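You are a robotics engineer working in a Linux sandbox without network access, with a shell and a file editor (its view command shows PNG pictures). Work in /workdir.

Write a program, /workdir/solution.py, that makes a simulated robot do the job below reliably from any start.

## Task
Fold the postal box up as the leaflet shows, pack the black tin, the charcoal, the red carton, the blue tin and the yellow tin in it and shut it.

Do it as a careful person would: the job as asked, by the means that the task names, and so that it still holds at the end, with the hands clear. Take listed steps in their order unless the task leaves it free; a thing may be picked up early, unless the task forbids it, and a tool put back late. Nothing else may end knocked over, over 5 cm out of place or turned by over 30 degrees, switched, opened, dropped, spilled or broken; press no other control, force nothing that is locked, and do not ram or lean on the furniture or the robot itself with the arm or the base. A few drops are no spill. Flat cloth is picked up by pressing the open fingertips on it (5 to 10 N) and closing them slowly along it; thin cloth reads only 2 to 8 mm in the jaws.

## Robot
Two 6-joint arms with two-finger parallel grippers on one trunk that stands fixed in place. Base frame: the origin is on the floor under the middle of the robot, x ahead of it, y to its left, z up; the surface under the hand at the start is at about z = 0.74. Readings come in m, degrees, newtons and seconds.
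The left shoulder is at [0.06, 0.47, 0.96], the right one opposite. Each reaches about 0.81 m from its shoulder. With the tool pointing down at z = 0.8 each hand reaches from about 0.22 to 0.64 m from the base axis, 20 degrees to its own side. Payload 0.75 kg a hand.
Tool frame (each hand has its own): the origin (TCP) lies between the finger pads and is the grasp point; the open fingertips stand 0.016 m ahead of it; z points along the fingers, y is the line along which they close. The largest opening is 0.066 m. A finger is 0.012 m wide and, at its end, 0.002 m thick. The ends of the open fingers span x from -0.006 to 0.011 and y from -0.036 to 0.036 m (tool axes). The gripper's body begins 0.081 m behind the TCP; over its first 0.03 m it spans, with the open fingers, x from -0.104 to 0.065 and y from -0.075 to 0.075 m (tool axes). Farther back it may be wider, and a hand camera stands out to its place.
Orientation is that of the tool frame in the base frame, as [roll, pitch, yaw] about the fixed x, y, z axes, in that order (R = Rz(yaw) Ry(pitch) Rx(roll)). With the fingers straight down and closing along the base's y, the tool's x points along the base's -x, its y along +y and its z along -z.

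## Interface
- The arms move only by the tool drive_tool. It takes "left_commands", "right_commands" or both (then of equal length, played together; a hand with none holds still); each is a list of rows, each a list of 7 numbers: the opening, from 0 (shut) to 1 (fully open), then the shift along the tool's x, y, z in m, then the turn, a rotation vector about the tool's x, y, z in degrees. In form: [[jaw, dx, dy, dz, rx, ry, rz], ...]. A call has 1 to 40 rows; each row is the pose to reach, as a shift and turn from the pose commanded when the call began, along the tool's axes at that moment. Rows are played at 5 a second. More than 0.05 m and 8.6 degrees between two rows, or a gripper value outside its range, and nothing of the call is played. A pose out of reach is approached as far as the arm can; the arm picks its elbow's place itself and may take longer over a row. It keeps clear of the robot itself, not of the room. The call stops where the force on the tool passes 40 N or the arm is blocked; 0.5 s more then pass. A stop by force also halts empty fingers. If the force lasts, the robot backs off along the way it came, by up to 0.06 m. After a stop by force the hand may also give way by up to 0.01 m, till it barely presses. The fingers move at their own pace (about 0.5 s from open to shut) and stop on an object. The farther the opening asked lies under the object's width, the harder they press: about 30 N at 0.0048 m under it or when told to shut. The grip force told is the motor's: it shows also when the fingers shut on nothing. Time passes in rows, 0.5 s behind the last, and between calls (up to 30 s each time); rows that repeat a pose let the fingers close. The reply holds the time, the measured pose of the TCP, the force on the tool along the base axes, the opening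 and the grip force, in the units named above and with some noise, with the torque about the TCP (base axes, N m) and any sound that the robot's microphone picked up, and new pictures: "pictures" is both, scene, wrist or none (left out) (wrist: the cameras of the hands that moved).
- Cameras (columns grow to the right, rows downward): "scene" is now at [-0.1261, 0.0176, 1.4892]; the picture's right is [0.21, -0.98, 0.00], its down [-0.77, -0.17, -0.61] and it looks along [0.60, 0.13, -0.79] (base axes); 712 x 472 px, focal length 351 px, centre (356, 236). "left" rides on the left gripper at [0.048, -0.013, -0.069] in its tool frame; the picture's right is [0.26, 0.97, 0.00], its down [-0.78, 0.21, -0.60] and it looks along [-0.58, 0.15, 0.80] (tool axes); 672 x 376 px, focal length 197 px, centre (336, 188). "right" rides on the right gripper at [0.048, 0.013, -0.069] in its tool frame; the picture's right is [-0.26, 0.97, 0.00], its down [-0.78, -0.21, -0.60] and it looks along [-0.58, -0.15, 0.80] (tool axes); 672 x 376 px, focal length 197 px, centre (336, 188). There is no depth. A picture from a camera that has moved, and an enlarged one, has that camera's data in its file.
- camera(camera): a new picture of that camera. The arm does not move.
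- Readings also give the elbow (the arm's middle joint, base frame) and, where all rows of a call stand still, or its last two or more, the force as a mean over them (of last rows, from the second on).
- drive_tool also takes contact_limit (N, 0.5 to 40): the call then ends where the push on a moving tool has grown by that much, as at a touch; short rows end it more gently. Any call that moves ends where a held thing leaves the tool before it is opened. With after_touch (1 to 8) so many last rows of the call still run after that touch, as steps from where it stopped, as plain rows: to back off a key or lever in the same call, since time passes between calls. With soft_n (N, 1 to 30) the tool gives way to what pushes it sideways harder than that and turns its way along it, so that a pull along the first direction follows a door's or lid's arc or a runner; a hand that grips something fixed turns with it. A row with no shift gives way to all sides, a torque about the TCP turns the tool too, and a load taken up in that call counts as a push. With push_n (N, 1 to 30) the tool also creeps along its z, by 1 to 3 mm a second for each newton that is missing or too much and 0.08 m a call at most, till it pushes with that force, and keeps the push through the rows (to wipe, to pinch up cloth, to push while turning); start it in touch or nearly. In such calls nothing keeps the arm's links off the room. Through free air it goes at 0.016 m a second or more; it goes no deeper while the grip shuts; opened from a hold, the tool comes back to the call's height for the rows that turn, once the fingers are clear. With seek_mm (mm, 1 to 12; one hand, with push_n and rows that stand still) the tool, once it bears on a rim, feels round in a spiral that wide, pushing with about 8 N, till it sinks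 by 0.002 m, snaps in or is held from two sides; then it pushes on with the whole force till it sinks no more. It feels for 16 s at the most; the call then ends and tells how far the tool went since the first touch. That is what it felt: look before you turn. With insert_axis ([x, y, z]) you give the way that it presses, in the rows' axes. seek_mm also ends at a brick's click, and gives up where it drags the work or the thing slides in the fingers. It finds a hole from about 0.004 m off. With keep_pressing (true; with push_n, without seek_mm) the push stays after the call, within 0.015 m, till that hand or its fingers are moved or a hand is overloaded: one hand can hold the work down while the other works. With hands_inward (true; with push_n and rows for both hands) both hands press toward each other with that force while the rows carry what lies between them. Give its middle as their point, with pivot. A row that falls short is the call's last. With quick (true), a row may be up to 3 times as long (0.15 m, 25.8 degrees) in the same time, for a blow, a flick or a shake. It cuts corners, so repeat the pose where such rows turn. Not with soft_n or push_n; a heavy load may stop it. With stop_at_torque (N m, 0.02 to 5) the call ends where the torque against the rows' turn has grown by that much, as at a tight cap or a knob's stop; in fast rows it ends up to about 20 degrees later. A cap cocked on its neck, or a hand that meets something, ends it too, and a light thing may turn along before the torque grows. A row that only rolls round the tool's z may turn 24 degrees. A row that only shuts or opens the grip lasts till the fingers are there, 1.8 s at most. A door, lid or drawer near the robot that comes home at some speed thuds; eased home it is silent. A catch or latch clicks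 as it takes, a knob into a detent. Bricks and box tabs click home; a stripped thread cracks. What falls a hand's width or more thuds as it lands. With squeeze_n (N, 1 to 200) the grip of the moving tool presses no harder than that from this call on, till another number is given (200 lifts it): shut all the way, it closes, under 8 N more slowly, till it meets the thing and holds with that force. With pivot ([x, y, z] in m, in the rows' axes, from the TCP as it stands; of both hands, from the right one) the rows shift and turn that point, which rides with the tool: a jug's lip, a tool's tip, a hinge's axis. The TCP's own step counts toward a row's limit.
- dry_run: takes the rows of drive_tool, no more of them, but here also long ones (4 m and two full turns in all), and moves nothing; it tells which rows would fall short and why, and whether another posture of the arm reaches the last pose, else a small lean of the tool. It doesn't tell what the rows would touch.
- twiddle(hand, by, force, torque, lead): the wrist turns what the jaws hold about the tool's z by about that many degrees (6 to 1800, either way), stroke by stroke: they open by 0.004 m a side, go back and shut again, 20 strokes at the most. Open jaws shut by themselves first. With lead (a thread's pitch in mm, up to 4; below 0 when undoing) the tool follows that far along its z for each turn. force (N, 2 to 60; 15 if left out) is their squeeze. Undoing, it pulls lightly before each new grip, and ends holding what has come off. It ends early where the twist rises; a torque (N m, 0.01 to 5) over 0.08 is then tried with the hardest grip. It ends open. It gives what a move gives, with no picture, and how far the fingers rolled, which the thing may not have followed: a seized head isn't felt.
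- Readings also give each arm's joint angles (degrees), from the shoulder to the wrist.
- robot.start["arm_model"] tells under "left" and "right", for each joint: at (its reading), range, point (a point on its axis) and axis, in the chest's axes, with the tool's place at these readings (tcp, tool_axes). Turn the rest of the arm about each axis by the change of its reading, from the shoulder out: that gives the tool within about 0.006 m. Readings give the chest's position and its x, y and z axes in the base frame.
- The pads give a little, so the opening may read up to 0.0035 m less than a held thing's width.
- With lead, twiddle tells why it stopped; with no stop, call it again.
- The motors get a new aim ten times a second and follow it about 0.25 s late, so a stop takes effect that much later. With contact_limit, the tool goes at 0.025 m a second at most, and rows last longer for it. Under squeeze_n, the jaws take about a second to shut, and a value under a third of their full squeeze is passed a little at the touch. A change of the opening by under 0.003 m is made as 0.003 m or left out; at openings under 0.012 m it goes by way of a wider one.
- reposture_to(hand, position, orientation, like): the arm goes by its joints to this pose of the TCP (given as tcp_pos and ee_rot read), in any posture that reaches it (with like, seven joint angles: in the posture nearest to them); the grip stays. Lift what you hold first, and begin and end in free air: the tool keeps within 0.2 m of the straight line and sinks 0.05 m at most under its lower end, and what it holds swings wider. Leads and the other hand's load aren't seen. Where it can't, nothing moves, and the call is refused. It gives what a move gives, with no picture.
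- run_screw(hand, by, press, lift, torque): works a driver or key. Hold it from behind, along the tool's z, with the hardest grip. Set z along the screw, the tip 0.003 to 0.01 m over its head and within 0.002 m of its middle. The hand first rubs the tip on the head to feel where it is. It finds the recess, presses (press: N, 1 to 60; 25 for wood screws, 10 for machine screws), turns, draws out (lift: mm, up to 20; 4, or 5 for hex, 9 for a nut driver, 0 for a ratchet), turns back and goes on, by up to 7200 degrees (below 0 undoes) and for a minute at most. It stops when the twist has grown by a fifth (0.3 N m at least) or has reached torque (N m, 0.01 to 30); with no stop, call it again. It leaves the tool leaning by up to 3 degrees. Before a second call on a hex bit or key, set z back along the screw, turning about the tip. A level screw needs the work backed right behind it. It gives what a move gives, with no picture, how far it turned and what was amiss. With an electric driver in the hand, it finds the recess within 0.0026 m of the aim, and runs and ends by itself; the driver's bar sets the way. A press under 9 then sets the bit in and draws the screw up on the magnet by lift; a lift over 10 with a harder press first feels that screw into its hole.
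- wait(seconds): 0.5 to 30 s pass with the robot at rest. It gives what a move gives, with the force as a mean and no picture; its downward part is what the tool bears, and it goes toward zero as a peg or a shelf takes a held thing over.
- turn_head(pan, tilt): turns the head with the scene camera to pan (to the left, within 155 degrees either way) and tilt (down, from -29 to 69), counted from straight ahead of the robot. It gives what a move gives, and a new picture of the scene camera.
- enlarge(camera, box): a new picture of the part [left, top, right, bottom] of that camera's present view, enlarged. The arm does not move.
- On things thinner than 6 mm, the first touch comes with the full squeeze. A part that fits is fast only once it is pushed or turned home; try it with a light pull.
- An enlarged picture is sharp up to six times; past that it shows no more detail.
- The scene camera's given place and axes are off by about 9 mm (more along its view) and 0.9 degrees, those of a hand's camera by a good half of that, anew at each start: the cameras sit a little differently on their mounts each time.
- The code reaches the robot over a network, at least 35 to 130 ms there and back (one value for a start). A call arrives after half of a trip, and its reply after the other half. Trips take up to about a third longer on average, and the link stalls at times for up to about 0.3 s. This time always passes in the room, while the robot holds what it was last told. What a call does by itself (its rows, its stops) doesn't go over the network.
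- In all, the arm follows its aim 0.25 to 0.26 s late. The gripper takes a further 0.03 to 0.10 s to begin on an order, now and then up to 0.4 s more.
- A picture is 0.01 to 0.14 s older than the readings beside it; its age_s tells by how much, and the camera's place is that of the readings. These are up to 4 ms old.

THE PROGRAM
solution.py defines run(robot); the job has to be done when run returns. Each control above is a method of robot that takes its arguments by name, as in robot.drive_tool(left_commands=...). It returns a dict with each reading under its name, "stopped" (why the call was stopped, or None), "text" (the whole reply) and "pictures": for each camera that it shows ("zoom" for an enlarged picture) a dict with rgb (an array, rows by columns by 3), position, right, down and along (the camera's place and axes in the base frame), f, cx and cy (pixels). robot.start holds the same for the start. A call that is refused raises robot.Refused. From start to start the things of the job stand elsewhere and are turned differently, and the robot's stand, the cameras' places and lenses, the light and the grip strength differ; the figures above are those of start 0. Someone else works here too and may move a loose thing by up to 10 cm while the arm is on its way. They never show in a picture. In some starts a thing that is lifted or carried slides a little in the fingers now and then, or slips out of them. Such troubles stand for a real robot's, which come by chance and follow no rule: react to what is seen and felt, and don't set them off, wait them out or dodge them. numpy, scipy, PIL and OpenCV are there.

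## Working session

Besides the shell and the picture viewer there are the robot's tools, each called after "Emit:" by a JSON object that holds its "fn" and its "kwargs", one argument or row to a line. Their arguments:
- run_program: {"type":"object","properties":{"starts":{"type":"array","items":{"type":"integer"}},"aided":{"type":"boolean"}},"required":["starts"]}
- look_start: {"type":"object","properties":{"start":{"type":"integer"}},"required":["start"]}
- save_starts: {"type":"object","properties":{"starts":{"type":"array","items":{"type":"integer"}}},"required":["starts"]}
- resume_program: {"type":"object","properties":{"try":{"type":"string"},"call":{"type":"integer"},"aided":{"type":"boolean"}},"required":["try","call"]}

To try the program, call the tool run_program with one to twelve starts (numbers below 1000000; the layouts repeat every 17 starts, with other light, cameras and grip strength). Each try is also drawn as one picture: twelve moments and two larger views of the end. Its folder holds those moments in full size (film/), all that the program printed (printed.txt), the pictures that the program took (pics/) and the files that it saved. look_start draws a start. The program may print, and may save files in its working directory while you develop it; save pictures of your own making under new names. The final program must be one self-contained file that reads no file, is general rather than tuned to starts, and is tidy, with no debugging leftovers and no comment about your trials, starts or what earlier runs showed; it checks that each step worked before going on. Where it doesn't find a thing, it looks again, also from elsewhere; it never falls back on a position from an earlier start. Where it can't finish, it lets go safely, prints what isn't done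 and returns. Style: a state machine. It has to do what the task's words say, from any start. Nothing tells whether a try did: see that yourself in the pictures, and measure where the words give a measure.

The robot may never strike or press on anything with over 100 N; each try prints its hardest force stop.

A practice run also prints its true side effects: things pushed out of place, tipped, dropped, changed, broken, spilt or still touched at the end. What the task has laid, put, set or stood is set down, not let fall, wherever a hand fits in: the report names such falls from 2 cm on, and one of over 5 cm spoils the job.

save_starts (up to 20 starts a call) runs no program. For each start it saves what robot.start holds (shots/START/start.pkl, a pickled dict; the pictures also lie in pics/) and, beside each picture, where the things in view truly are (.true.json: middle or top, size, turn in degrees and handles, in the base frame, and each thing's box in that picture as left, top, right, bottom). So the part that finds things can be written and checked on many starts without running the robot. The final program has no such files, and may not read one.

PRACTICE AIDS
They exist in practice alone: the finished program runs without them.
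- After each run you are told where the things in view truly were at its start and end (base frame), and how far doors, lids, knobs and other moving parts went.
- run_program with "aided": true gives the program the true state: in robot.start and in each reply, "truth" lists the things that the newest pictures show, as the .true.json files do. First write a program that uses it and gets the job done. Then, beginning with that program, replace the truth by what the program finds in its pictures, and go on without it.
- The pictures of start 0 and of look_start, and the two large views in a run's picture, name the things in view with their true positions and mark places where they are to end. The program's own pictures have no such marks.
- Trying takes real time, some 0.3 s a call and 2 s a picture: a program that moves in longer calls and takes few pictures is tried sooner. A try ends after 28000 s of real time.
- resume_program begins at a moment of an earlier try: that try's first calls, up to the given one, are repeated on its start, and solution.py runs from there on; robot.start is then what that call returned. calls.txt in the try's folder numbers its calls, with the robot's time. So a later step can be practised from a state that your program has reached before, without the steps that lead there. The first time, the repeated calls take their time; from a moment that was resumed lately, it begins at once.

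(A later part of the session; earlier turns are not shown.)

```bash
cd /workdir && cat src/e_sight.py src/f_sides.py src/g_ears.py
```

```text
class Sight:
    """The head's camera, set right by the flat blank, and the tracking of the box with it."""

    def __init__(self, rig):
        self.rig, self.pose, self.whole = rig, (None, None), None

    def turn_to(self, pan, tilt):
        self.pose = None, None
        self.whole = View(self.rig.call('turn_head', pan=pan, tilt=tilt)['pictures']['scene'])

    def wide(self):
        return View(self.rig.call('camera', camera='scene')['pictures']['scene'], *self.pose)

    def close_up(self, points, margin):
        """An enlarged view that holds these points."""
        whole = self.whole if self.pose[0] is None else self.whole.seen_from(*self.pose)
        uv = whole.project(points)
        size = np.array(whole.rgb.shape[1::-1])
        half = size * min(0.5, ((np.ptp(uv, axis=0) / 2 + margin) / size).max())
        middle = np.clip((uv.min(axis=0) + uv.max(axis=0)) / 2, half, size - half)
        reply = self.rig.call('enlarge', camera='scene', box=[int(v) for v in (*(middle - half), *(middle + half))])
        return View(reply['pictures']['zoom'], *self.pose)

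    def view_of(self, *boxes):
        return self.close_up(np.vstack([box.place(name, PANELS[name].outline) for box in boxes for name in PANELS]), 14)

    def read_box(self, view, box, loose):
        """Fit the box to a view; loose gives the range of each crease that may have turned."""
        lying = {'x': 0.02, 'y': 0.02, 'yaw': 5}
        box, _ = fit_box([view], box, lying, (20, 14, 9, 6, 4, 3))
        if loose:
            box = best_angles(view, box, loose)
        folded = [name for name in PANELS if name in loose or abs(box[name]) > 3]
        return fit_box([view], box, {**lying, **dict.fromkeys(folded, 2)}, (5, 4, 3, 2, 2))[0]

    def survey(self, box, loose=None):
        """Find the box again, starting from how it is expected to be."""
        least = {name: low for name, (low, _) in (loose or {}).items()}
        view = self.view_of(box, box.but(least))
        found = self.read_box(view, box, loose or {})
        if view.agreement(found) < 0.55:
            moved = find_box(self.wide(), box, box['yaw'] + np.arange(-60, 61, 4))
            if moved is not None:
                view = self.view_of(moved, moved.but(least))
                found = self.read_box(view, moved, loose or {})
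        if view.agreement(found) < 0.45:
            raise Setback('lost sight of the box')
        self.rig.box = found
        return found

    def set_by(self, view, box):
        view = fit_camera(view, box, (30, 22, 16, 12, 8, 5, 3, 2, 2, 2))
        self.pose, self.rig.box = (view.eye, view.R), box

    def find_blank(self):
        flat = Box({'x': 0.4, 'y': -0.15, 'yaw': 0})
        for pan, tilt in ((-8, 55), (-30, 50), (15, 50)):
            self.turn_to(pan, tilt)
            box = find_box(self.whole, flat, range(0, 360, 4))
            if box is not None:
                view = self.view_of(box)
                box, _ = fit_box([view], box, {'x': 0.02, 'y': 0.02, 'yaw': 5}, (20, 14, 10, 8))
                self.set_by(view, box)
                return self.survey(box)
        raise Setback('found no flat box')

    def calibration_ways(self, arm, box, count):
        """Varied poses from which the hand's camera looks at the blank."""
        picture = self.rig.call('camera', camera=arm.hand)['pictures'][arm.hand]
        gaze = arm.read()[1].T @ picture['along']
        dice, ways = np.random.default_rng(0), []
        span, aim = ((-0.15, 0.2), box(0, 0.03)) if arm.hand == 'right' else ((-0.36, 0.05), box(0, -0.08))
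        for _ in range(20000):
            spot = box(*dice.uniform((-0.14, span[0], 0.06), (0.14, span[1], 0.13)))
            heading, side = (turn(Z, a) @ X for a in dice.uniform(0, 360, 2))
            way = tip_way(spot, turn(side, dice.uniform(0, 45)) @ tool_axes(heading), OPEN)
            ray = way.R @ gaze
            if (ray[2] < -0.6 and np.linalg.norm(spot - ray * (spot[2] + 0.06 - TABLE) / ray[2] - aim) < 0.14
                    and self.rig.room(way.p + HAND_POINTS @ way.R.T).min() > 0.03 and arm.strain([way], np.eye(3)) < -4):
                ways.append(way)
                if len(ways) == count:
                    break
        return sorted(ways, key=lambda way: arm.joints_for(way, None, np.eye(3))[5])

    def calibrate(self, arm, count):
        """Learn from the flat blank how far an arm is from its readings. The right arm also sets the head's camera."""
        box, shots, first = self.rig.box, [], arm is self.rig.right
        for way in self.calibration_ways(arm, box, count):
            arm.jump(way, flip=np.eye(3))
            self.rig.call('wait', seconds=0.5)
            picture = self.rig.call('camera', camera=arm.hand)['pictures'][arm.hand]
            shots.append((arm.joints, picture))
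        arm.park()
        view = self.view_of(box)
        if len(shots) < 6 or np.linalg.norm(self.read_box(view, box, {}).centre - box.centre) > 0.002:
            raise Setback('the box was moved while the arm was being measured')
        errors, box, agreements = fit_arm(arm, shots, box, first)
        if np.median(agreements) < 0.6:
            raise Setback(f'the {arm.hand} hand\'s pictures do not agree')
        arm.errors = errors
        if first:
            self.set_by(view, box)


# ---------------------------------------------------------------- the sides
# A flat side offers no hold. One finger pins it beside its back ear while the other bows that ear up;
# the raised ear is a handle to bend the side up a little; then the side can be pinched and folded over.

EAR_LENGTH = 0.0546
PIN_FORCE = 22


def slide(box, goal):
    """The box at small steps on its way to another place."""
    change = {'x': goal['x'] - box['x'], 'y': goal['y'] - box['y'], 'yaw': wrap(goal['yaw'] - box['yaw'])}
    size = max(math.hypot(change['x'], change['y']) / 0.01, abs(change['yaw']) / 3, 1)
    return [box.but({name: box[name] + t * d for name, d in change.items()}) for t in steps(0, 1, 1 / size)]


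def ear_lift_way(box, s, pitch, lean, opening=OPEN, force=0, ask=None, pin=None):
    """The front finger on the side next to its back ear, the other one beyond that ear's end."""
    pin = box(s * 0.123, EAR_Y + EAR_LENGTH - 0.0615, CARD) if pin is None else pin
    return tip_way(pin, tool_axes(-box.y, lean, pitch), opening, 1, -force * Z, ask)


def ear_lift_ways(box, s, pitch):
    return [shifted(ear_lift_way(box, s, pitch, -5), 0.04 * Z), ear_lift_way(box, s, pitch, 5, force=PIN_FORCE),
            shifted(ear_lift_way(box, s, pitch, -49, 0.056, PIN_FORCE), -0.01 * box.y)]


def lift_ear(rig, s, dip=-0.0004):
    arm, box = rig.right, rig.box
    pitch = arm.first_that_fits(lambda a: ear_lift_ways(box, s, a), EAR_LIFT_PITCHES)
    top, *rest = ear_lift_ways(box, s, pitch)
    arm.jump(top, rest, camera=box.x)
    arm.move(top, shifted(ear_lift_way(box, s, pitch, -4), 0.008 * Z), step=0.015)
    pin = arm.land(1)
    show(arm, 'landed %s' % ((pin - box(s * 0.123, EAR_Y + EAR_LENGTH - 0.0615, CARD)) @ box.R * 1000).round(1))
    level = math.degrees(math.asin((CARD + dip) / OPEN))

    def way(lean, opening=OPEN, force=PIN_FORCE, ask=None):
        return ear_lift_way(box, s, pitch, lean, opening, force, ask, pin)

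    arm.move(way(-3, force=8), way(-1, force=14), way(1, force=20), way(level), way(level))
    show(arm, 'level %s' % ((arm.tip(-1) - pin) @ box.R * 1000).round(1))
    arm.move(*[way(level, w, ask=0.03) for w in (0.064, 0.063, 0.062, 0.062, 0.062, 0.062)], squeeze_n=9)
    show(arm, 'closed')
    gap = arm.opening + 0.0015 - EAR_LENGTH
    if not 0.003 < gap < 0.012:
        raise Setback('the finger missed the end of the ear')

    def raised(angle, opening=None, force=PIN_FORCE, ask=0.03):
        along, up = gap + EAR_LENGTH * cos(angle), EAR_LENGTH * sin(angle)
        return way(level - 1 - math.degrees(math.atan2(up, along)), opening or math.hypot(along, up), force, ask)

    arm.move(*[raised(a) for a in steps(0, 24, 3)])
    arm.move(*[raised(a) for a in steps(24, 58, 4)], *[raised(58)] * 22)
    show(arm, 'up')
    arm.move(raised(58, force=10), *[shifted(raised(58, w, 0, OPEN), 0.004 * Z) for w in (0.062, OPEN, OPEN)])
    arm.move(*[shifted(raised(a, OPEN, 0, OPEN), h * Z) for a, h in
               ((45, 0.004), (30, 0.005), (20, 0.008), (12, 0.014), (6, 0.025), (0, 0.06))], squeeze_n=200)


EAR_LIFT_PITCHES = 0, -8, -14, -20, -26
WRENCH_PITCHES = 0, 10, 20, 30
PINCH_POSES = [(lean, pitch) for lean in (25, 20) for pitch in (0, 10, 20, 30, 40)]
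FOLD_PITCHES = 0, 10, 20, -10, 30


def wrench_way(box, s, pitch, angle, ask=0.01):
    """The raised back ear held by its two edges, and turned with the side about the side's crease."""
    ear, inward = box['ear', s, BACK], -s * box.x
    height = max(0.0075, CARD / 2 + 0.033 * sin(ear) - 0.010)
    grip = np.array([s * 0.1198, EAR_Y + 0.033 * cos(ear) - 0.008 * np.tan(np.radians(pitch)), height])
    hinge = box(s * HALF_X, grip[1], CARD / 2)
    fold = turn(np.cross(Z, inward), angle)
    return tip_way(hinge + fold @ (box(*grip) - hinge), tool_axes(inward, -angle, s * pitch), 0.043, ask=ask)


def wrench_ways(box, s, pitch):
    return [shifted(wrench_way(box, s, pitch, box['side', s], OPEN), 0.06 * Z),
            wrench_way(box, s, pitch, box['side', s]), wrench_way(box, s, pitch, 58)]


def wrench_side(rig, s, goal):
    arm, box = rig.right, rig.box
    pitch = arm.first_that_fits(lambda a: wrench_ways(box, s, a)[:2] + wrench_ways(goal, s, a), WRENCH_PITCHES)
    start = box['side', s]
    top, low, _ = wrench_ways(box, s, pitch)
    arm.jump(top, [low] + wrench_ways(goal, s, pitch))
    arm.move(top, wrench_way(box, s, pitch, start, OPEN), step=0.02)
    arm.grip(0.01, 6)
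    show(arm, 'ear gripped')
    if not 0.036 < arm.opening < 0.046:
        raise Setback('the fingers missed the ear')
    arm.move(*[wrench_way(b, s, pitch, start) for b in slide(box, goal)])
    arm.move(*[wrench_way(goal, s, pitch, a) for a in steps(start, 60, 4)], *[wrench_way(goal, s, pitch, 60)] * 30)
    show(arm, 'wrenched')
    arm.move(*[wrench_way(goal, s, pitch, a) for a in steps(60, 33, 6)])
    arm.grip(0.054)
    arm.shift(-0.07 * arm.way.R[:, 2])


def wall_way(box, s, angle, pitch, y=0.03, height=0.016, opening=0.0, force=0):
    """The side between the fingers while it stands at this angle."""
    inward = -s * box.x
    fold = turn(np.cross(Z, inward), angle - 90)
    return tip_way(box(s * HALF_X, y, CARD / 2) + fold @ Z * height, fold @ tool_axes(inward, 0, s * pitch), opening,
                   force=-force * Z)


def pinch_ways(box, s, lean, pitch):
    """The outer finger goes in under the leaning side; then the jaws close while they rise with its rim."""
    inward, start = -s * box.x, box['side', s]
    R = tool_axes(inward, lean, s * pitch)
    down = unit(R[:, 2] - box.y * (R[:, 2] @ box.y))

    def rim(angle):
        return box(s * (HALF_X + WALL * cos(angle) + CARD / 2 * sin(angle)), 0.03, CARD / 2 + WALL * sin(angle))

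    def way(angle, depth, slack):
        gap = reach * np.tan(np.radians(max(0, 90 - lean - angle))) + CARD
        return tip_way(rim(angle) + down * depth - inward * slack / 2, R, gap + slack, -1, ask=gap + slack - CARD * (slack < 0.003))

    reach = min(0.031, (rim(start)[2] - TABLE - 0.004) / cos(lean))
    return ([way(start, d, slack) for d, slack in ((-0.03, 0.022), (0, 0.018), (reach, 0.014), (reach, 0.014),
                                                   (reach, 0.014), (reach, 0.008), (reach, 0.004))]
            + [way(a, reach, 0) for a in (start, *steps(start, 90 - lean, 2.5))])


def overfold_way(box, s, angle, pitch, height=0.016):
    """A raised back ear stands on the back wall like a foot till the side leans far enough to flatten it."""
    foot = EAR_LENGTH * sin(max(0, box['ear', s, BACK])) * np.interp(angle, (90, 126, 144), (0, 0.6, 0))
    return shifted(wall_way(box, s, angle, pitch, height=height, force=np.interp(angle, (126, 144), (0, 4))), foot * Z)


def fold_side(rig, s, goal):
    """A side that lies low can only be pinched near its rim, which is enough to raise it for a second, deep pinch."""
    arm, box = rig.right, rig.box
    far, rest = (145, 86) if box['side', s] > 42 else (98, 62)

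    def ways_for(lean, pitch):
        return (pinch_ways(box, s, min(lean, 90 - box['side', s]), pitch)
                + [overfold_way(box, s, a, pitch) for a in (90, far)] + [wall_way(goal, s, 90, pitch)])

    lean, pitch = arm.first_that_fits(lambda a: ways_for(*a), PINCH_POSES)
    ways = ways_for(lean, pitch)
    arm.jump(ways[0], ways[1:], camera=box.y)
    arm.move(*ways[:7], step=0.015)
    show(arm, 'deep')
    arm.move(*ways[7:-3])
    arm.grip(0, 4)
    show(arm, 'pinched')
    if arm.opening < 0.0008:
        raise Setback('the fingers missed the side')
    lean = min(lean, 90 - box['side', s])
    height = max(0.016, (arm.tip()[2] - TABLE - CARD / 2) / cos(lean))
    print('height', height)
    arm.move(*[overfold_way(box, s, a, pitch, height) for a in steps(90 - lean, min(far,126), 2.5)])
    show(arm, 'half')
    arm.move(*[overfold_way(box, s, a, pitch, height) for a in steps(min(far,126), far, 2.5)])
    rig.call('wait', seconds=7)
    show(arm, 'held')
    arm.move(*[wall_way(box, s, a, pitch, height=height) for a in steps(far, max(rest, 90 - lean), 6)])
    arm.move(*[wall_way(b, s, max(rest, 90 - lean), pitch, height=height) for b in slide(box, goal)])
    arm.grip(0.024)
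    arm.shift(0.03 * Z - 0.04 * arm.way.R[:, 2])


def hold_way(box, s, y, pitch, opening=0.0, rise=0.0, force=0):
    """A standing side between the fingers."""
    way = wall_way(box, s, box['side', s], pitch, y, 0.018, opening, force)
    return shifted(way, -rise * way.R[:, 2])


def take_side(arm, box, s, y, pitch, then=(), beside=None):
    top, low = (hold_way(box, s, y, pitch, 0.03, rise) for rise in (0.065, 0))
    arm.jump(top, [low, *then], flip=arm.best_flip([top, low, *then], beside=beside))
    arm.move(top, low, low, low, step=0.02)
    arm.grip(0, 4)
    if arm.opening < 0.0008:
        raise Setback('the fingers missed the side')


def leave_side(arm):
    arm.move(arm.way._replace(wrench=NO_WRENCH))
    arm.grip(0.024)
    arm.shift(-0.07 * arm.way.R[:, 2])


def carry(rig, goal):
    """Slide the box to another place by a standing side."""
    arm, box = rig.right, rig.box
    options = [(s, y, pitch) for s in (NEAR, FAR) if box['side', s] > 70 for y in (0.03, -0.03) for pitch in (0, 15, 30)]
    grasp = arm.first_that_fits(lambda a: [hold_way(b, *a, rise=h) for b in (box, goal) for h in (0, 0.065)], options)
    take_side(arm, box, *grasp, [hold_way(goal, *grasp)])
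    arm.move(*[hold_way(b, *grasp) for b in slide(box, goal)])
    leave_side(arm)


# ----------------------------------------------------------------- the ears
# The left hand holds the blank down while the right one pinches an ear and twists it in.

def anchor_ways(box, x, heading, lean):
    """The shut fingers on the flat inner wall; they lean along the box, turned toward its far side by the heading."""
    spot = box(x, -0.164, CARD)
    R = tool_axes(turn(Z, heading) @ box.y, lean)
    return [tip_way(spot + 0.07 * Z, R, 0), tip_way(spot + 0.009 * Z, R, 0), tip_way(spot, R, 0, force=-12 * Z)]


def anchor(arm, ways, flip):
    top, low, down = ways
    arm.jump(top, [low, down], flip=flip)
    arm.move(top, top, low, step=0.02)
    arm.land()
    arm.press(down.wrench[:3])


def lift_anchor(arm):
    arm.move(arm.way._replace(wrench=NO_WRENCH))
    arm.shift(0.08 * Z)


def ear_way(box, s, t, angle, pitch, side=85, opening=0.0, rise=0.0):
    """An ear between the fingers while it is turned in by this angle.

    The side is kept leaning out a little, or else a front ear's corner would catch in the floor's slot.
    """
    upright = turn(np.cross(Z, -s * box.x), side - 90)
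    twist = turn(upright @ Z, s * t * angle) @ upright
    R = twist @ tool_axes(-s * box.x, 0, -s * t * pitch)
    spot = box(s * HALF_X, t * EAR_Y, CARD / 2) + twist @ (t * 0.031 * box.y + 0.027 * Z)
    return tip_way(spot - rise * R[:, 2], R, opening)


def ear_ways(box, s, t, pitch):
    start = box['ear', s, t]
    return ([ear_way(box, s, t, start, pitch, min(85, box['side', s]), 0.03, rise) for rise in (0.05, 0)]
            + [ear_way(box, s, t, a, pitch) for a in steps(start, EAR_TWIST, 36)])


EAR_PITCHES = 0, 7, 14
EAR_TWIST = 142


def plan_ear(rig, box, s, t):
    """The left hand's waypoints and flip, and the right hand's pitch."""
    pitches = [pitch for pitch in EAR_PITCHES if rig.right.can(ear_ways(box, s, t, pitch))]
    if not pitches:
        raise Setback('an ear is out of reach')
    places = (-s * 0.072,) if t == FRONT else (0.03, -0.03)
    for x, heading, lean, flip in itertools.product(places, (-15, 0, 25), (35, 28, 42), FLIPS):
        ways = anchor_ways(box, x, heading, lean)
        if rig.left.strain(ways, flip) <= 0:
            beside = rig.left.body_along(ways[2:], flip)
            for pitch in pitches:
                if rig.right.can(ear_ways(box, s, t, pitch), beside):
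                    return ways, flip, pitch
    raise Setback('no room for both hands at an ear')


def fold_ear(rig, s, t):
    arm, box = rig.right, rig.box
    ways, flip, pitch = plan_ear(rig, box, s, t)
    anchor(rig.left, ways, flip)
    top, low, *rest = ear_ways(box, s, t, pitch)
    arm.jump(top, [low, *rest])
    arm.move(top, low, low, low, step=0.02)
    arm.grip(0, 4)
    if arm.opening < 0.0008:
        raise Setback('the fingers missed the ear')
    arm.move(*[ear_way(box, s, t, a, pitch) for a in steps(box['ear', s, t], EAR_TWIST, 6)])
    rig.call('wait', seconds=6)
    show(arm, 'twisted')
    arm.move(*[ear_way(box, s, t, a, pitch) for a in steps(EAR_TWIST, 86, 6)])
    arm.grip(0.02)
    arm.shift(0.06 * Z)
    lift_anchor(rig.left)
```

```bash
cd /workdir && cat src/h_front.py src/i_lid.py src/k_shut.py
```

```text
# ----------------------------------------------------------- the front wall
# The right hand lifts the box by a side so that a finger of the left hand gets under the front strip and sweeps it
# up and over. Then the left hand pushes the strip down inside the box, straddles the wall and squeezes the tabs home.

# The angles of the strip's three creases, and the force that it takes to hold them.
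SWEEP = [(16, 3, 3, 2), (35, 6, 5, 3), (50, 8, 6, 4), (65, 10, 7, 5), (80, 11, 8, 6), (90, 15, 9, 8), (90, 30, 10, 8),
         (90, 48, 11, 9), (90, 66, 12, 10), (90, 84, 13, 11)]
SPRING_BACK = [(88, 72, 10, 8), (78, 64, 6, 5), (66, 56, 3, 2), (52, 48, 0, 0), (40, 40, 0, 0)]
TUCK = [(66, 56, 3, 2), (78, 66, 6, 5), (88, 80, 10, 8), (90, 90, 13, 11), (90, 92, 24, 12), (90, 90, 38, 9),
        (90, 86, 54, 6), (90, 80, 70, 4), (90, 74, 88, 2), (90, 70, 104, 0)]
DOUBLE_WALL = 0.0096
HOLDS = [(NEAR, 0.025, 20), (NEAR, 0.025, 30), (NEAR, 0.035, 20), (NEAR, 0.015, 38)]


def on_strip(box, x, along, front, top, inner, force):
    """A spot on the outside of the inner wall, and the push there."""
    strip = box.but({'front': front, 'top': top, 'inner': inner})
    return strip.on('inner', x, INNER_Y - along, -CARD / 2), force * strip.frame('inner')[0][:, 2]


def hoisted(box, share=1.0):
    return box.but({'z': TABLE + 0.06 * share, 'roll': -6.5 * share})


def sweep_ways(box, x, heading):
    """The lower fingertip goes in under the strip, along SWEEP, and back out."""
    R, ways = tool_axes(turn(Z, heading) @ box.y, 47), []
    for stage in SWEEP + SPRING_BACK:
        spot, push = on_strip(box, x, 0.025, *stage)
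        ways.append(tip_way(spot, R, OPEN, -1, push))
    first = ways[0]._replace(wrench=NO_WRENCH)
    return [shifted(first, -0.065 * box.y + 0.04 * Z), shifted(first, -0.045 * box.y + 0.004 * Z), first, *ways,
            shifted(ways[-1], 0.05 * Z - 0.03 * box.y)]


def tuck_ways(box, x, pitch, lean):
    """The front fingertip pushes the strip over and down; the other finger closes in on the wall from outside."""
    start, _ = on_strip(box, x, 0.033, box['front'], box['top'], box['inner'], 0)
    R = tool_axes(box.y, lean + 8, pitch)
    ways = [tip_way(start - 0.022 * box.y + h * Z, R, OPEN, 1) for h in (0.05, 0)]
    for stage in TUCK:
        spot, push = on_strip(box, x, 0.033, *stage)
        tilt = lean + np.interp(stage[2], (38, 88), (8, 0))
        gap = (spot - box(0, -HALF_Y - CARD / 2)) @ box.y / cos(tilt)
        opening = min(OPEN, gap + np.interp(stage[2], (10, 13, 24, 38), (0.03, 0.02, 0.006, 0)))
        pinching = np.interp(stage[2], (22, 60), (0, 1))
        ways.append(tip_way(spot, tool_axes(box.y, tilt, pitch), opening, 1, push - pinching * (push @ box.y) * box.y,
                            opening - 0.003 * pinching))
    return ways + [shifted(ways[-1], 0.08 * Z)]


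def plan_pair(rig, box, ways_for, options, places):
    """The left hand's waypoints and flip, and how the right one holds the box at each of these places meanwhile."""
    left, right = rig.left, rig.right

    def holding(hold):
        return [hold_way(box, *hold, force=12), hold_way(box, *hold, rise=0.065), *[hold_way(b, *hold) for b in places]]

    holds = [hold for hold in HOLDS if right.can(holding(hold), NOBODY)]
    for option in options if holds else ():
        ways = ways_for(box, *option)
        for flip in FLIPS:
            if left.strain(ways[::2], flip, NOBODY) <= 0:
                beside = left.body_along(ways[::2], flip)
                for hold in holds:
                    if right.can(holding(hold), beside):
                        return ways, flip, hold, beside
    raise Setback('the front wall is out of reach')


def plan_sweep(rig, box):
    return plan_pair(rig, box, sweep_ways, itertools.product((0.065, 0.045), (22, 10, 34)), [hoisted(box)])


def plan_tuck(rig, box):
    return plan_pair(rig, box, tuck_ways, [(x, pitch, lean) for lean in (2, 6) for x in (0.015, 0.05)
                                           for pitch in (10, 20, 30)], [])


def sweep_front(rig):
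    left, right, box = rig.left, rig.right, rig.box
    ways, flip, hold, beside = plan_sweep(rig, box)
    entry, sweep, back = ways[:3], ways[3:3 + len(SWEEP)], ways[3 + len(SWEEP):]
    left.jump(entry[0], flip=flip)
    take_side(right, box, *hold, beside=beside)
    right.move(*[hold_way(hoisted(box, k), *hold) for k in steps(0, 1, 0.2)])
    left.move(*entry, entry[-1], step=0.015)
    show(left, 'under')
    right.move(*[hold_way(hoisted(box, k), *hold, force=12 * (1 - k)) for k in steps(1, 0, 0.125)])
    left.move(*sweep, step=0.006)
    rig.call('wait', seconds=5)
    show(left, 'over')
    left.move(*back, step=0.012)
    show(left, 'back')
    leave_side(right)


def squeeze_wall(arm):
    """Close on the double wall. Letting go in between lets the tabs ride up over the floor."""
    for _ in range(10):
        arm.grip(0, 16)
        show(arm, 'squeezed')
        if arm.opening < DOUBLE_WALL + 0.0006:
            break
        arm.grip(arm.opening + 0.007)
    if not DOUBLE_WALL - 0.002 < arm.opening < DOUBLE_WALL + 0.003:
        raise Setback('the inner wall did not come down')
    spot, R = arm.tip(), arm.here.R
    arm.move(*[tip_way(spot, R, 0, force=-f * Z) for f in (8, 16, *[26] * 8)], squeeze_n=13)
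    arm.move(*[tip_way(spot, R, 0, force=-f * Z) for f in (*[18] * 6, 8, 0)], squeeze_n=9)
    show(arm, 'in')


def tuck_front(rig):
    left, right, box = rig.left, rig.right, rig.box
    ways, flip, hold, beside = plan_tuck(rig, box)
    take_side(right, box, *hold, beside=beside)
    right.move(hold_way(box, *hold, force=6), hold_way(box, *hold, force=12))
    left.jump(ways[0], flip=flip)
    left.move(*ways[:2], step=0.015)
    left.move(*ways[2:6], step=0.005)
    show(left, 'over')
    left.move(*ways[6:9], step=0.003)
    show(left, 'half')
    left.move(*ways[9:-1], step=0.003)
    show(left, 'down')
    squeeze_wall(left)
    left.grip(0.022, squeeze_n=200)
    left.shift(0.08 * Z)
    leave_side(right)


def seat_ways(box, heading):
    """The flat back of the lower finger on top of the wall."""
    R = tool_axes(turn(Z, heading) @ box.y, 52)
    return [tip_way(box(0.015, -0.062, 0.0504 + rise), R, OPEN, -1, force * unit(0.25 * box.y - Z))
            for rise, force in ((0.04, 0), (0.004, 0), (0, 8), (0, 16), (0, 22))]


def seat_front(rig):
    arm = rig.left
    ways = seat_ways(rig.box, arm.first_that_fits(lambda a: seat_ways(rig.box, a), (10, 20, 0)))
    arm.jump(ways[0], ways)
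    arm.move(*ways, *ways[-1:] * 12, step=0.015)
    show(arm, 'seated')
    arm.move(*ways[::-1], step=0.015)


# ------------------------------------------------------------------ the lid
# The left hand holds the tray by its front wall while the right one raises the lid and twists its wings and flap in.

GRASPS = [(x, pitch, lean) for lean in (0, 5) for x in (0.0, 0.04) for pitch in (10, 20, 30)]


def grasp_way(box, x, pitch, lean, opening=0.0, rise=0.0, force=0):
    """The double front wall between the fingers."""
    R = box.R @ tool_axes(Y, lean, pitch)
    return tip_way(box(x, -HALF_Y + 0.0033, 0.014 + rise), R, opening, force=-force * Z)


def grasp_ways(box, grasp):
    return [grasp_way(box, *grasp, 0.032, 0.06), grasp_way(box, *grasp, 0.032), grasp_way(box, *grasp, force=14)]


def take_front(arm, box, grasp, flip):
    top, low, down = grasp_ways(box, grasp)
    arm.jump(top, flip=flip)
    arm.move(top, low, low, low, step=0.02)
    arm.grip(0, 4)
    if not DOUBLE_WALL - 0.004 < arm.opening < DOUBLE_WALL + 0.004:
        raise Setback('the fingers missed the front wall')


def leave_front(arm):
    arm.move(arm.way._replace(wrench=NO_WRENCH))
    arm.grip(0.028)
    arm.shift(0.07 * Z)


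def plan_lid(rig, box, ways_for, options, places=()):
    """The right hand's waypoints and flip, and the left hand's grasp and flip, also for these places of the box."""
    left, right = rig.left, rig.right
    for grasp, left_flip in itertools.product(GRASPS, FLIPS):
        holding = grasp_ways(box, grasp) + [grasp_way(b, *grasp) for b in places]
        if left.strain(holding, left_flip, NOBODY) <= 0:
            beside = left.body_along(holding[2:], left_flip)
            for option in options:
                ways = ways_for(box, *option)
                for flip in FLIPS:
                    if right.strain([ways[0], *ways[1::2], ways[-1]], flip, beside) <= 0:
                        return ways, flip, grasp, left_flip
            break
    raise Setback('the lid is out of reach')


def tipped(box, angle):
    """The box tipped up on the lower edge of its front wall."""
    edge = HALF_Y + CARD / 2
    x, y, z = box(0, edge * (cos(angle) - 1), edge * sin(angle))
    return box.but({'x': x, 'y': y, 'z': z, 'roll': angle})


def raise_ways(box, x, heading):
    """The lower fingertip goes in under the flap, swings the back wall upright, and comes back out."""
    R, ways = tool_axes(turn(Z, heading) @ -box.y, 55), []
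    for back, lid, force in RAISE:
        lifted = box.but({'back': back, 'lid': lid})
        ways.append(tip_way(lifted.on('flap', x, FLAP_Y + 0.01, -CARD / 2), R, OPEN, -1,
                            force * lifted.frame('flap')[0][:, 2]))
    return [shifted(ways[0], 0.1 * box.y + 0.02 * Z), shifted(ways[0], 0.085 * box.y), *ways,
            shifted(ways[-1], 0.04 * box.y + 0.02 * Z)]


RAISE = [(11, 6, 0), (22, 8, 2), (34, 8, 2), (48, 8, 2), (62, 8, 2), (76, 8, 2), (90, 14, 2), (90, 32, 2),
         (78, 22, 1), (62, 15, 0), (42, 8, 0)]
TIPPING = 15


def plan_raise(rig, box):
    return plan_lid(rig, box, raise_ways, list(itertools.product((-0.04, 0), (0, -20, 20, -40))), [tipped(box, TIPPING)])


def raise_lid(rig):
    left, right, box = rig.left, rig.right, rig.box
    ways, flip, grasp, left_flip = plan_raise(rig, box)
    take_front(left, box, grasp, left_flip)
    right.jump(ways[0], flip=flip)
    left.move(*[grasp_way(tipped(box, a), *grasp) for a in steps(0, TIPPING, 3)])
    right.move(*ways[:3], ways[2], step=0.015)
    show(right, 'under')
    left.move(*[grasp_way(tipped(box, a), *grasp, force=14 * (1 - a / TIPPING)) for a in steps(TIPPING, 0, 2)])
    show(left, 'lowered')
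    right.move(*ways[3:10], step=0.015)
    rig.call('wait', seconds=5)
    show(right, 'up')
    right.move(*ways[10:], step=0.02)
    leave_front(left)


def twist_way(box, name, spot, inward, angle, opening=0.0, rise=0.0):
    """A wing or the flap between the fingers. On the flat blank, their tips are at the spot and they point inward."""
    R, p = box.but({name: angle}).frame(name)
    return tip_way(p + R @ (spot - rise * inward), R @ np.column_stack([np.cross(Z, inward), Z, inward]), opening)


def twist_ways(box, name, spot, inward, far, back):
    """Take hold, lean the lid to this angle of the back wall, fold far, let it spring back, and let go."""
    start, rest, leaning = box[name], 0.62 * far, box.but({'back': back})

    def way(box, angle, *more):
        return twist_way(box, name, spot, inward, angle, *more)

    there = [way(box.but({'back': a}), start) for a in np.linspace(box['back'], back, 4)[1:]]
    home = [way(box.but({'back': a}), rest) for a in np.linspace(back, box['back'], 4)[1:]]
    return [way(box, start, 0.034, 0.055), way(box, start, 0.034), *there,
            *[way(leaning, a) for a in np.linspace(start, far, 13)[1:]],
            *[way(leaning, a) for a in np.linspace(far, rest, 5)[1:]], *home, way(box, rest, 0.024, 0.05)]


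def wing_ways(box, s, pitch, back):
    return twist_ways(box, ('wing', s), np.array([s * (LID_X + 0.026), 0.249, 0]),
                      np.array([-s * sin(pitch), -cos(pitch), 0]), 158, back)


def flap_ways(box, x, pitch, back):
    return twist_ways(box, 'flap', np.array([x, FLAP_Y + 0.013, 0]), np.array([-sin(pitch), -cos(pitch), 0]), 118, back)


def plan_wing(rig, box, s):
    return plan_lid(rig, box, wing_ways, [(s, pitch, back) for pitch in (30, 22, 15) for back in (box['back'], 66)])


def plan_flap(rig, box):
    return plan_lid(rig, box, flap_ways, [(0.04, pitch, box['back'] - less) for less in (0, 12) for pitch in (35, 50, 62)])


def twist(rig, ways, flip, grasp, left_flip):
    left, right = rig.left, rig.right
    take_front(left, rig.box, grasp, left_flip)
    left.move(grasp_way(rig.box, *grasp, force=7), grasp_way(rig.box, *grasp, force=14))
    right.jump(ways[0], flip=flip)
    right.move(ways[0], *ways[1:2] * 3, step=0.02)
    right.grip(0, 4)
    show(right, 'pinched')
    if right.opening < 0.0008:
        raise Setback('the fingers missed the lid')
    right.move(*ways[2:11], step=0.015)
    show(right, 'half')
    right.move(*ways[11:17], step=0.015)
    rig.call('wait', seconds=7)
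    show(right, 'twisted')
    right.move(*ways[17:-1], step=0.015)
    right.grip(0.024)
    right.move(ways[-1])
    leave_front(left)


# ------------------------------------------------------------------ shutting
# The right hand pushes the lid over, then bears on it with one finger and backs the box with the other,
# while a finger of the left hand pushes the flap in behind the front wall.

def on_lid(box, x, along, lid, back=90):
    """A spot on the outside of the lid, and the lid's inward normal."""
    lidded = box.but({'back': back, 'lid': lid})
    return lidded.on('lid', x, LID_Y + along, -CARD / 2), lidded.frame('lid')[0][:, 2]


def swing_ways(box, x, pitch):
    """The shut fingers swing the lid up and forward, and open."""
    ways = []
    for back, lid, along, lean, opening, force in (
            (box['back'] - 14, box['lid'], 0.07, 62, 0, 0), (box['back'], box['lid'], 0.07, 62, 0, 0),
            (62, 15, 0.07, 60, 0, 1.5), (78, 19, 0.068, 57, 0, 2.5), (90, 25, 0.065, 52, 0, 4),
            (90, 38, 0.061, 44, 0, 5), (90, 43, 0.059, 38, OPEN, 5)):
        spot, normal = on_lid(box, x, along, lid, back)
        ways.append(tip_way(spot, tool_axes(-box.y, lean, pitch), opening, 1, force * normal))
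    return [shifted(ways[0], 0.05 * box.y), *ways]


def clamp_way(box, x, pitch, lid, force=5, backing=0):
    """The front finger on the lid and the other one behind the back wall."""
    spot, normal = on_lid(box, x, 0.058, lid)
    lean = math.degrees(math.acos((box(0, HALF_Y + 0.0025) - spot) @ box.y / OPEN))
    return tip_way(spot, tool_axes(-box.y, lean, pitch), OPEN, 1, force * normal - backing * box.y)


def flap_way(box, heading, lid, flap, force=0):
    tucked = box.but({'back': 90, 'lid': lid, 'flap': flap})
    return tip_way(tucked.on('flap', 0, FLAP_Y + 0.027, -CARD / 2), tool_axes(turn(Z, heading) @ box.y, 50), 0, 0,
                   force * tucked.frame('flap')[0][:, 2])


def stop_ways(box, heading):
    """The shut fingers in front of the front wall, to keep the box from sliding."""
    low = tip_way(box(0, -HALF_Y - 0.003, 0.028), tool_axes(turn(Z, heading) @ box.y, 50), 0)
    return [shifted(low, -0.04 * box.y + 0.04 * Z), shifted(low, -0.03 * box.y), low]


def plan_shut(rig, box):
    left, right = rig.left, rig.right
    for heading, left_flip in itertools.product((0, 12, 24), FLIPS):
        pushing = stop_ways(box, heading) + [flap_way(box, heading, 70, a, 7) for a in (30, 106)]
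        if left.strain(pushing, left_flip, NOBODY) <= 0:
            beside = left.body_along(pushing[-1:], left_flip)
            for x, pitch, flip in itertools.product((0, -0.04), (0, 10, -10), FLIPS):
                ways = swing_ways(box, x, pitch) + [clamp_way(box, x, pitch, a, 12) for a in (52, 70, 90)]
                if right.strain(ways, flip, beside) <= 0:
                    return heading, left_flip, x, pitch, flip
    raise Setback('the lid is out of reach')


def shut_lid(rig):
    left, right, box = rig.left, rig.right, rig.box
    heading, left_flip, x, pitch, flip = plan_shut(rig, box)
    stop, swing = stop_ways(box, heading), swing_ways(box, x, pitch)

    def clamp(*a):
        return clamp_way(box, x, pitch, *a)

    def push(*a):
        return flap_way(box, heading, *a)

    left.jump(stop[0], flip=left_flip)
    left.move(stop[0], *stop, step=0.015)
    right.jump(swing[0], flip=flip)
    right.move(swing[0], swing[0], *swing[:-1], step=0.012)
    show(right, 'swung')
    right.move(swing[-1], swing[-1], twist=0.7)
    show(right, 'opened')
    right.move(*[clamp(a) for a in steps(48, 70, 2)], clamp(70))
    show(right, 'clamped')
    left.move(stop[1], shifted(push(70, 30), -0.03 * box.y - 0.02 * Z), shifted(push(70, 30), -0.01 * box.y), push(70, 30), step=0.015)
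    show(left, 'before')
    shares = np.linspace(0, 1, 8)
    rig.follow({left: [push(70, a) for a in (40, 50, 58)] + [push(70, 62 + 44 * k, 7 * k) for k in (*shares, 1, 1)],
                right: [clamp(70)] * 3 + [clamp(70, 5 + 2 * k, 5 * k) for k in shares]})
    show(left, 'pushed'); show(right, 'pushed', False)
    rig.follow({left: [push(min(a, 77), 106 - 0.6 * (a - 70), 7) for a in steps(70, 81, 1)],
                right: [clamp(a, 7 + 0.4 * (a - 70), 5) for a in (*steps(70, 81, 1), 81, 81)]})
    show(left, 'in'); show(right, 'in', False)
    rig.follow({left: [shifted(left.way._replace(wrench=NO_WRENCH), k * (0.4 * Z - box.y)) for k in (0.003, 0.012, 0.03, 0.05)],
                right: [clamp(81, 11, b) for b in (2, 0)]})
    show(right, 'left gone')
    right.move(*[clamp(a, 13) for a in steps(81, 92, 1.5)])
    rig.call('wait', seconds=7)
    show(right, 'down')
    right.move(clamp(90, 0), shifted(clamp(90, 0), 0.006 * Z + 0.006 * box.y), shifted(clamp(90, 0), 0.07 * Z + 0.04 * box.y), step=0.015)
```

```bash
cd /workdir && ls dev && cat dev/mk.py dev/dbg.py dev/m1.py dev/see.py dev/fake.py dev/mont.py
```

```text
ba.py
c1.py
camerr.py
dbg.py
e1.py
e10.py
e11.py
e12.py
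e13.py
e14.py
e15.py
e16.py
e2.py
e3.py
e4.py
e5.py
e6.py
e7.py
e8.py
e9.py
f1.py
fake.py
kin.py
lib0.py
m1.py
m2.py
m3.py
m4.py
m5.py
m6.py
m7.py
m8.py
mk.py
mk.sh
mont.py
off.py
old_front.txt
ov.py
rect.py
rig1.py
s1.py
s2.py
s3.py
see.py
#!/usr/bin/env python3
"""mk.py main.py [try checkpoint-substring]: dev build into solution.py"""
import sys,glob,base64,zlib,py_compile
src=''.join(open(f).read() for f in sorted(glob.glob('/workdir/src/*.py')) if not f.endswith('z_run.py'))
blob=''
if len(sys.argv)>2:
    f=sorted(glob.glob(f'/workdir/runs/{sys.argv[2]}*/ck_*{sys.argv[3]}*.pkl'))[int(sys.argv[4]) if len(sys.argv)>4 else -1]
    blob=base64.b64encode(zlib.compress(open(f,'rb').read())).decode(); print('resume',f.split('/')[-2],'call',int(f.split('ck_')[1][:4]),f.split('/')[-1])
open('/workdir/solution.py','w').write(src+'\n'+open('/workdir/dev/dbg.py').read()+f'RESUME={blob!r}\n'+open('/workdir/'+sys.argv[1]).read())
py_compile.compile('/workdir/solution.py',doraise=True)
import pickle,base64,zlib
np.set_printoptions(precision=4, suppress=True, linewidth=200)
ANG={}
def short(n):
    return n if isinstance(n,str) else n[0]+('N' if n[1]>0 else 'F')+('' if len(n)<3 else 'b' if n[2]>0 else 'f')
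TN={'front wall':'front','wall top':'top','inner wall':'inner','back wall':'back','lid':'lid','lid flap':'flap'}
for _s,_w in ((1,'right'),(-1,'left')):
    TN.update({f'{_w} side':('side',_s),f'{_w} front ear':('ear',_s,-1),f'{_w} back ear':('ear',_s,1),f'{_w} lid wing':('wing',_s)})
def _note(self,name,reply):
    self.calls=getattr(self,'calls',0)+1
    for l in reply['text'].split('\n'):
        if l and not l.startswith(('clock','left_','right_','chest','head pan','left joints allow','right joints allow','stops so far','taken')) and 'of its own' not in l: print('   TEXT',l[:200])
    if 'truth' in reply and reply.get('pictures'):
        T=reply['truth']; T=T['things'] if isinstance(T,dict) else T; self.T={t['name']:t for t in T}
Rig.note=_note
def told(rig,tag,est=None):
    out=[]; T=getattr(rig,'T',{})
    if 'postal box' in T:
        t=T['postal box']; out.append(f"true {t['centre'][:2]} {t['yaw']:.0f}"+(f" TILT {t['tilt']} z {t['centre'][2]}" if t['tilt'] else ''))
    if est is not None: out.append(f"est {est.centre[:2].round(3)} {wrap(est['yaw']):.1f}")
    now={TN[n[11:]]:t['now'] for n,t in T.items() if n[11:] in TN and 'now' in t}
    for n in PANELS:
        changed=n in now and abs(now[n]-ANG.get(n,0))>0.9; e=est[n] if est is not None else None
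        if changed: ANG[n]=now[n]
        if changed or (e is not None and abs(e-ANG.get(('e',n),0))>1.5): out.append(f"{short(n)}={now.get(n,'')}"+(f"/{e:.0f}" if e is not None else '')); ANG['e',n]=e if e is not None else ANG.get(('e',n),0)
    print(f"[{rig.calls}] {tag} t={rig.readings['clock']}",', '.join(out))
_survey=Sight.survey
def survey(self,box,loose=None):
    b=_survey(self,box,loose); told(self.rig,'survey',b); return b
Sight.survey=survey
def peek(job,tag): job.sight.view_of(job.rig.box); told(job.rig,tag)
def show(arm,tag=''):
    h=arm.here; print('  ',tag,arm.hand[0],'err',np.round((h.p-arm.way.p)*1000,1),np.round(to_rotvec(h.R@arm.way.R.T),1),'F',arm.reading('contact_force'),'w',arm.opening,arm.reading('gripper_force'))
def _plain(o,skip): return {k:(('BOX',v.values) if isinstance(v,Box) else ('WAY',tuple(v)) if isinstance(v,Way) else v) for k,v in o.__dict__.items() if k not in skip}
def _fill(o,d):
    for k,v in d.items(): setattr(o,k,Box(v[1]) if type(v) is tuple and len(v)==2 and isinstance(v[0],str) and v[0]=='BOX' else Way(*v[1]) if type(v) is tuple and len(v)==2 and isinstance(v[0],str) and v[0]=='WAY' else v)
def checkpoint(job,tag):
    rig=job.rig; w=job.sight.whole
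    d=dict(job=_plain(job,('rig','sight')),rig=_plain(rig,('robot','left','right','readings','T')),left=_plain(rig.left,('rig',)),right=_plain(rig.right,('rig',)),
           readings={k:v for k,v in rig.readings.items() if k not in('pictures','truth','text')},pose=job.sight.pose,whole=None if w is None else (w.eye,w.R,w.f,w.middle,w.rgb.shape),ANG=ANG)
    pickle.dump(d,open(f'ck_{rig.calls:04d}_{tag}.pkl','wb'))
def restore(job,blob):
    d=pickle.loads(zlib.decompress(base64.b64decode(blob))); rig=job.rig
    _fill(job,d['job']); _fill(rig,d['rig']); _fill(rig.left,d['left']); _fill(rig.right,d['right']); rig.readings=d['readings']; job.sight.pose=d['pose']; ANG.update(d['ANG'])
    w=job.sight.whole=View.__new__(View); w.eye,w.R,w.f,w.middle,shape=d['whole']; w.rgb=np.zeros(shape,np.float32)
class _Start:
    def __init__(s,robot,blob): s.r=robot; s.start=pickle.loads(zlib.decompress(base64.b64decode(blob)))['readings']
    def __getattr__(s,k): return getattr(s.r,k)
def begin(robot):
    if not RESUME: return Job(robot)
    job=Job(_Start(robot,RESUME)); restore(job,RESUME); return job
def truth(rig,tag='',*names):
    """dev: true angles of the panels near the hands"""
    rig.call('enlarge',camera='scene',box=[150,100,600,400]); T=rig.T
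    got={TN[k[11:]]:t['now'] for k,t in T.items() if k[11:] in TN and 'now' in t}; t=T.get('postal box')
    print(f'   [{rig.calls}] TRUE',tag,f"{t['centre']} {t['yaw']:.0f} tilt {t['tilt']}" if t else '',' '.join(f"{short(n)}={a}" for n,a in got.items() if abs(a)>1.5 or n in names))
    return got
_show=show
def show(arm,tag='',T=True):
    _show(arm,tag)
    if T: truth(arm.rig)
class Job:
    def __init__(self,robot): self.rig=Rig(robot); self.sight=Sight(self.rig)
def run(robot):
    job=begin(robot); rig,sight=job.rig,job.sight
    rig.left.park(); rig.right.park(); sight.find_blank()
    sight.calibrate(rig.right,14); sight.survey(rig.box)
    sight.calibrate(rig.left,12); sight.survey(rig.box)
    checkpoint(job,'cal')
    data={'box':rig.box.values,'views':[]}
    def keep(kind,v): data['views'].append((kind,dict(rgb=v.rgb.astype(np.uint8),f=v.f,cx=v.middle[0]+.5,cy=v.middle[1]+.5),v.eye,v.R))
    keep('wide',sight.wide())
    keep('zoom',sight.close_up(np.array([(x,y,TABLE) for x in (0.25,0.62) for y in (-0.05,0.3)]),5))
    data['T']=T=dict(rig.T); arm=rig.left
    for n,pitch in (('black tin',30),('charcoal',20),('red carton',25),('blue tin',10),('yellow tin',0)):
        if n not in T: continue
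        t=T[n]; across=turn(Z,t['yaw']+90)@X
        for lean in (0,8,16,24):
            way=tip_way(np.array(t['centre'])+0.06*Z,tool_axes(across,lean,-pitch),OPEN)
            flip=max(FLIPS,key=lambda f:(way.R@f)[1,0])
            if arm.strain([way],flip)<=0: break
        else: continue
        arm.jump(way,flip=flip); arm.move(way,way)
        pic=rig.call('camera',camera='left')['pictures']['left']
        keep(n,View(pic,*arm.camera_pose(arm.joints,pic))); data['T'+n]=dict(rig.T)
    arm.park()
    pickle.dump(data,open('goods.pkl','wb'))
for f in ('a_geom','b_arm','c_model','d_see','e_sight'): exec(open(f'/workdir/src/{f}.py').read())
import pickle,json,copy,time
np.set_printoptions(precision=3, suppress=True, linewidth=200)
def loadpic(path):
    c=json.load(open(path.replace('.png','.json'))); c['rgb']=cv2.imread(path)[:,:,::-1].copy(); return c
def moved(view,x):
    v=copy.copy(view); v.R=from_rotvec(x[:3])@view.R; v.eye=view.eye+x[3:6]; return v
def draw(view,box,k=2):
    im=cv2.resize(view.rgb.astype(np.uint8),None,fx=k,fy=k,interpolation=cv2.INTER_CUBIC)[:,:,::-1].copy()
    for u,v in view.outline(box,box.edges(view.eye)):
        if abs(u)<5000 and abs(v)<5000: cv2.circle(im,(int((u+0.5)*k*16-8),int((v+0.5)*k*16-8)),20,(0,0,255),-1,cv2.LINE_AA,4)
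    return im
def sheet(ims,cols=2,path='/tmp/a.png'):
    h=max(i.shape[0] for i in ims); w=max(i.shape[1] for i in ims); rows=(len(ims)+cols-1)//cols; W=np.zeros((h*rows,w*cols,3),np.uint8)
    for i,m in enumerate(ims): W[i//cols*h:i//cols*h+m.shape[0],i%cols*w:i%cols*w+m.shape[1]]=m
    cv2.imwrite(path,W)
import glob,pickle,time
for f in sorted(glob.glob('/workdir/src/*.py')):
    if 'z_run' not in f: exec(open(f).read())
np.set_printoptions(precision=3, suppress=True, linewidth=200)
def load(run,tag,i=-1):
    d=pickle.load(open(sorted(glob.glob(f'/workdir/runs/{run}*/ck_*{tag}*.pkl'))[i],'rb'))
    class R0: start=d['readings']
    rig=Rig(R0()); rig.left.errors,rig.right.errors=d['left']['errors'],d['right']['errors']; rig.left.flip,rig.right.flip=d['left']['flip'],d['right']['flip']
    rig.box=Box(d['rig']['box'][1]); rig.far_limit=d['rig']['far_limit']; return rig,d
RIG,_=load('053','ear'); RIG.far_limit=0.62; RIGHT,LEFT=RIG.right,RIG.left
for a in (RIGHT,LEFT): a.errors=np.zeros(18); a.errors[11]=-0.011
UP={('side',1):84,('side',-1):84}; EARS={**UP,**{('ear',s,t):84 for s in (1,-1) for t in (1,-1)}}
def fmap(title,fn,vals={},yaws=(160,180,200),xs=np.arange(0.34,0.481,0.02),ys=(-0.06,-0.10,-0.14,-0.18,-0.22,-0.26,-0.30)):
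    print(title,' x=',xs.round(2),yaws); t0=time.time()
    for y in ys:
        row=[]
        for yaw in yaws:
            r=''
            for x in xs:
                try: k=fn(Box({'x':x,'y':y,'yaw':yaw,**vals})); r+=k if isinstance(k,str) else '#'
                except Setback as e: r+='.' if 'reach' in str(e) else '-'
            row.append(r)
        print('  y=%.2f'%y,'   '.join(row))
    print('  %.0f ms each'%((time.time()-t0)*1000/len(ys)/len(xs)/len(yaws)))
import sys
from PIL import Image
fs=sys.argv[1:]
cols=2
if fs[0].isdigit(): cols=int(fs.pop(0))
ims=[Image.open(f).convert('RGB') for f in fs]
w=712 if cols<=2 else 1424//cols
ims=[m.resize((w,int(m.height*w/m.width)),Image.LANCZOS) if m.width>w else m for m in ims]
h=max(m.height for m in ims); rows=(len(ims)+cols-1)//cols
W=Image.new('RGB',(w*min(cols,len(ims)),h*rows))
for i,m in enumerate(ims): W.paste(m,((i%cols)*w,(i//cols)*h))
W.save('/tmp/a.png')
```

```bash
cd /workdir && for s in 0 9 11; do echo == $s; tail -n 9 runs/067_start$s/calls.txt | cut -c1-330; grep -n "refused" runs/067_start$s/printed.txt | tail -1 | cut -c1-600; done
```

```text
== 0
23 21.3 s reposture_to
24 22.3 s wait
25 22.4 s camera
26 24.1 s reposture_to
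27 25.2 s wait
28 25.2 s camera
29 26.4 s reposture_to
30 27.4 s reposture_to
31 28.4 s reposture_to
116:<run_path>.Setback: reposture_to was refused: it found no way there; nothing moved
== 9
18 18.7 s camera
19 20.6 s reposture_to
20 21.7 s wait
21 21.8 s camera
22 23.0 s reposture_to
23 24.1 s wait
24 24.2 s camera
25 25.9 s reposture_to
26 27.1 s reposture_to
116:<run_path>.Setback: reposture_to was refused: it found no way there; nothing moved
== 11
18 17.2 s camera
19 18.9 s reposture_to
20 20.0 s wait
21 20.0 s camera
22 21.2 s reposture_to
23 22.2 s wait
24 22.3 s camera
25 23.8 s reposture_to
26 24.8 s reposture_to
116:<run_path>.Setback: reposture_to was refused: it found no way there; nothing moved
```

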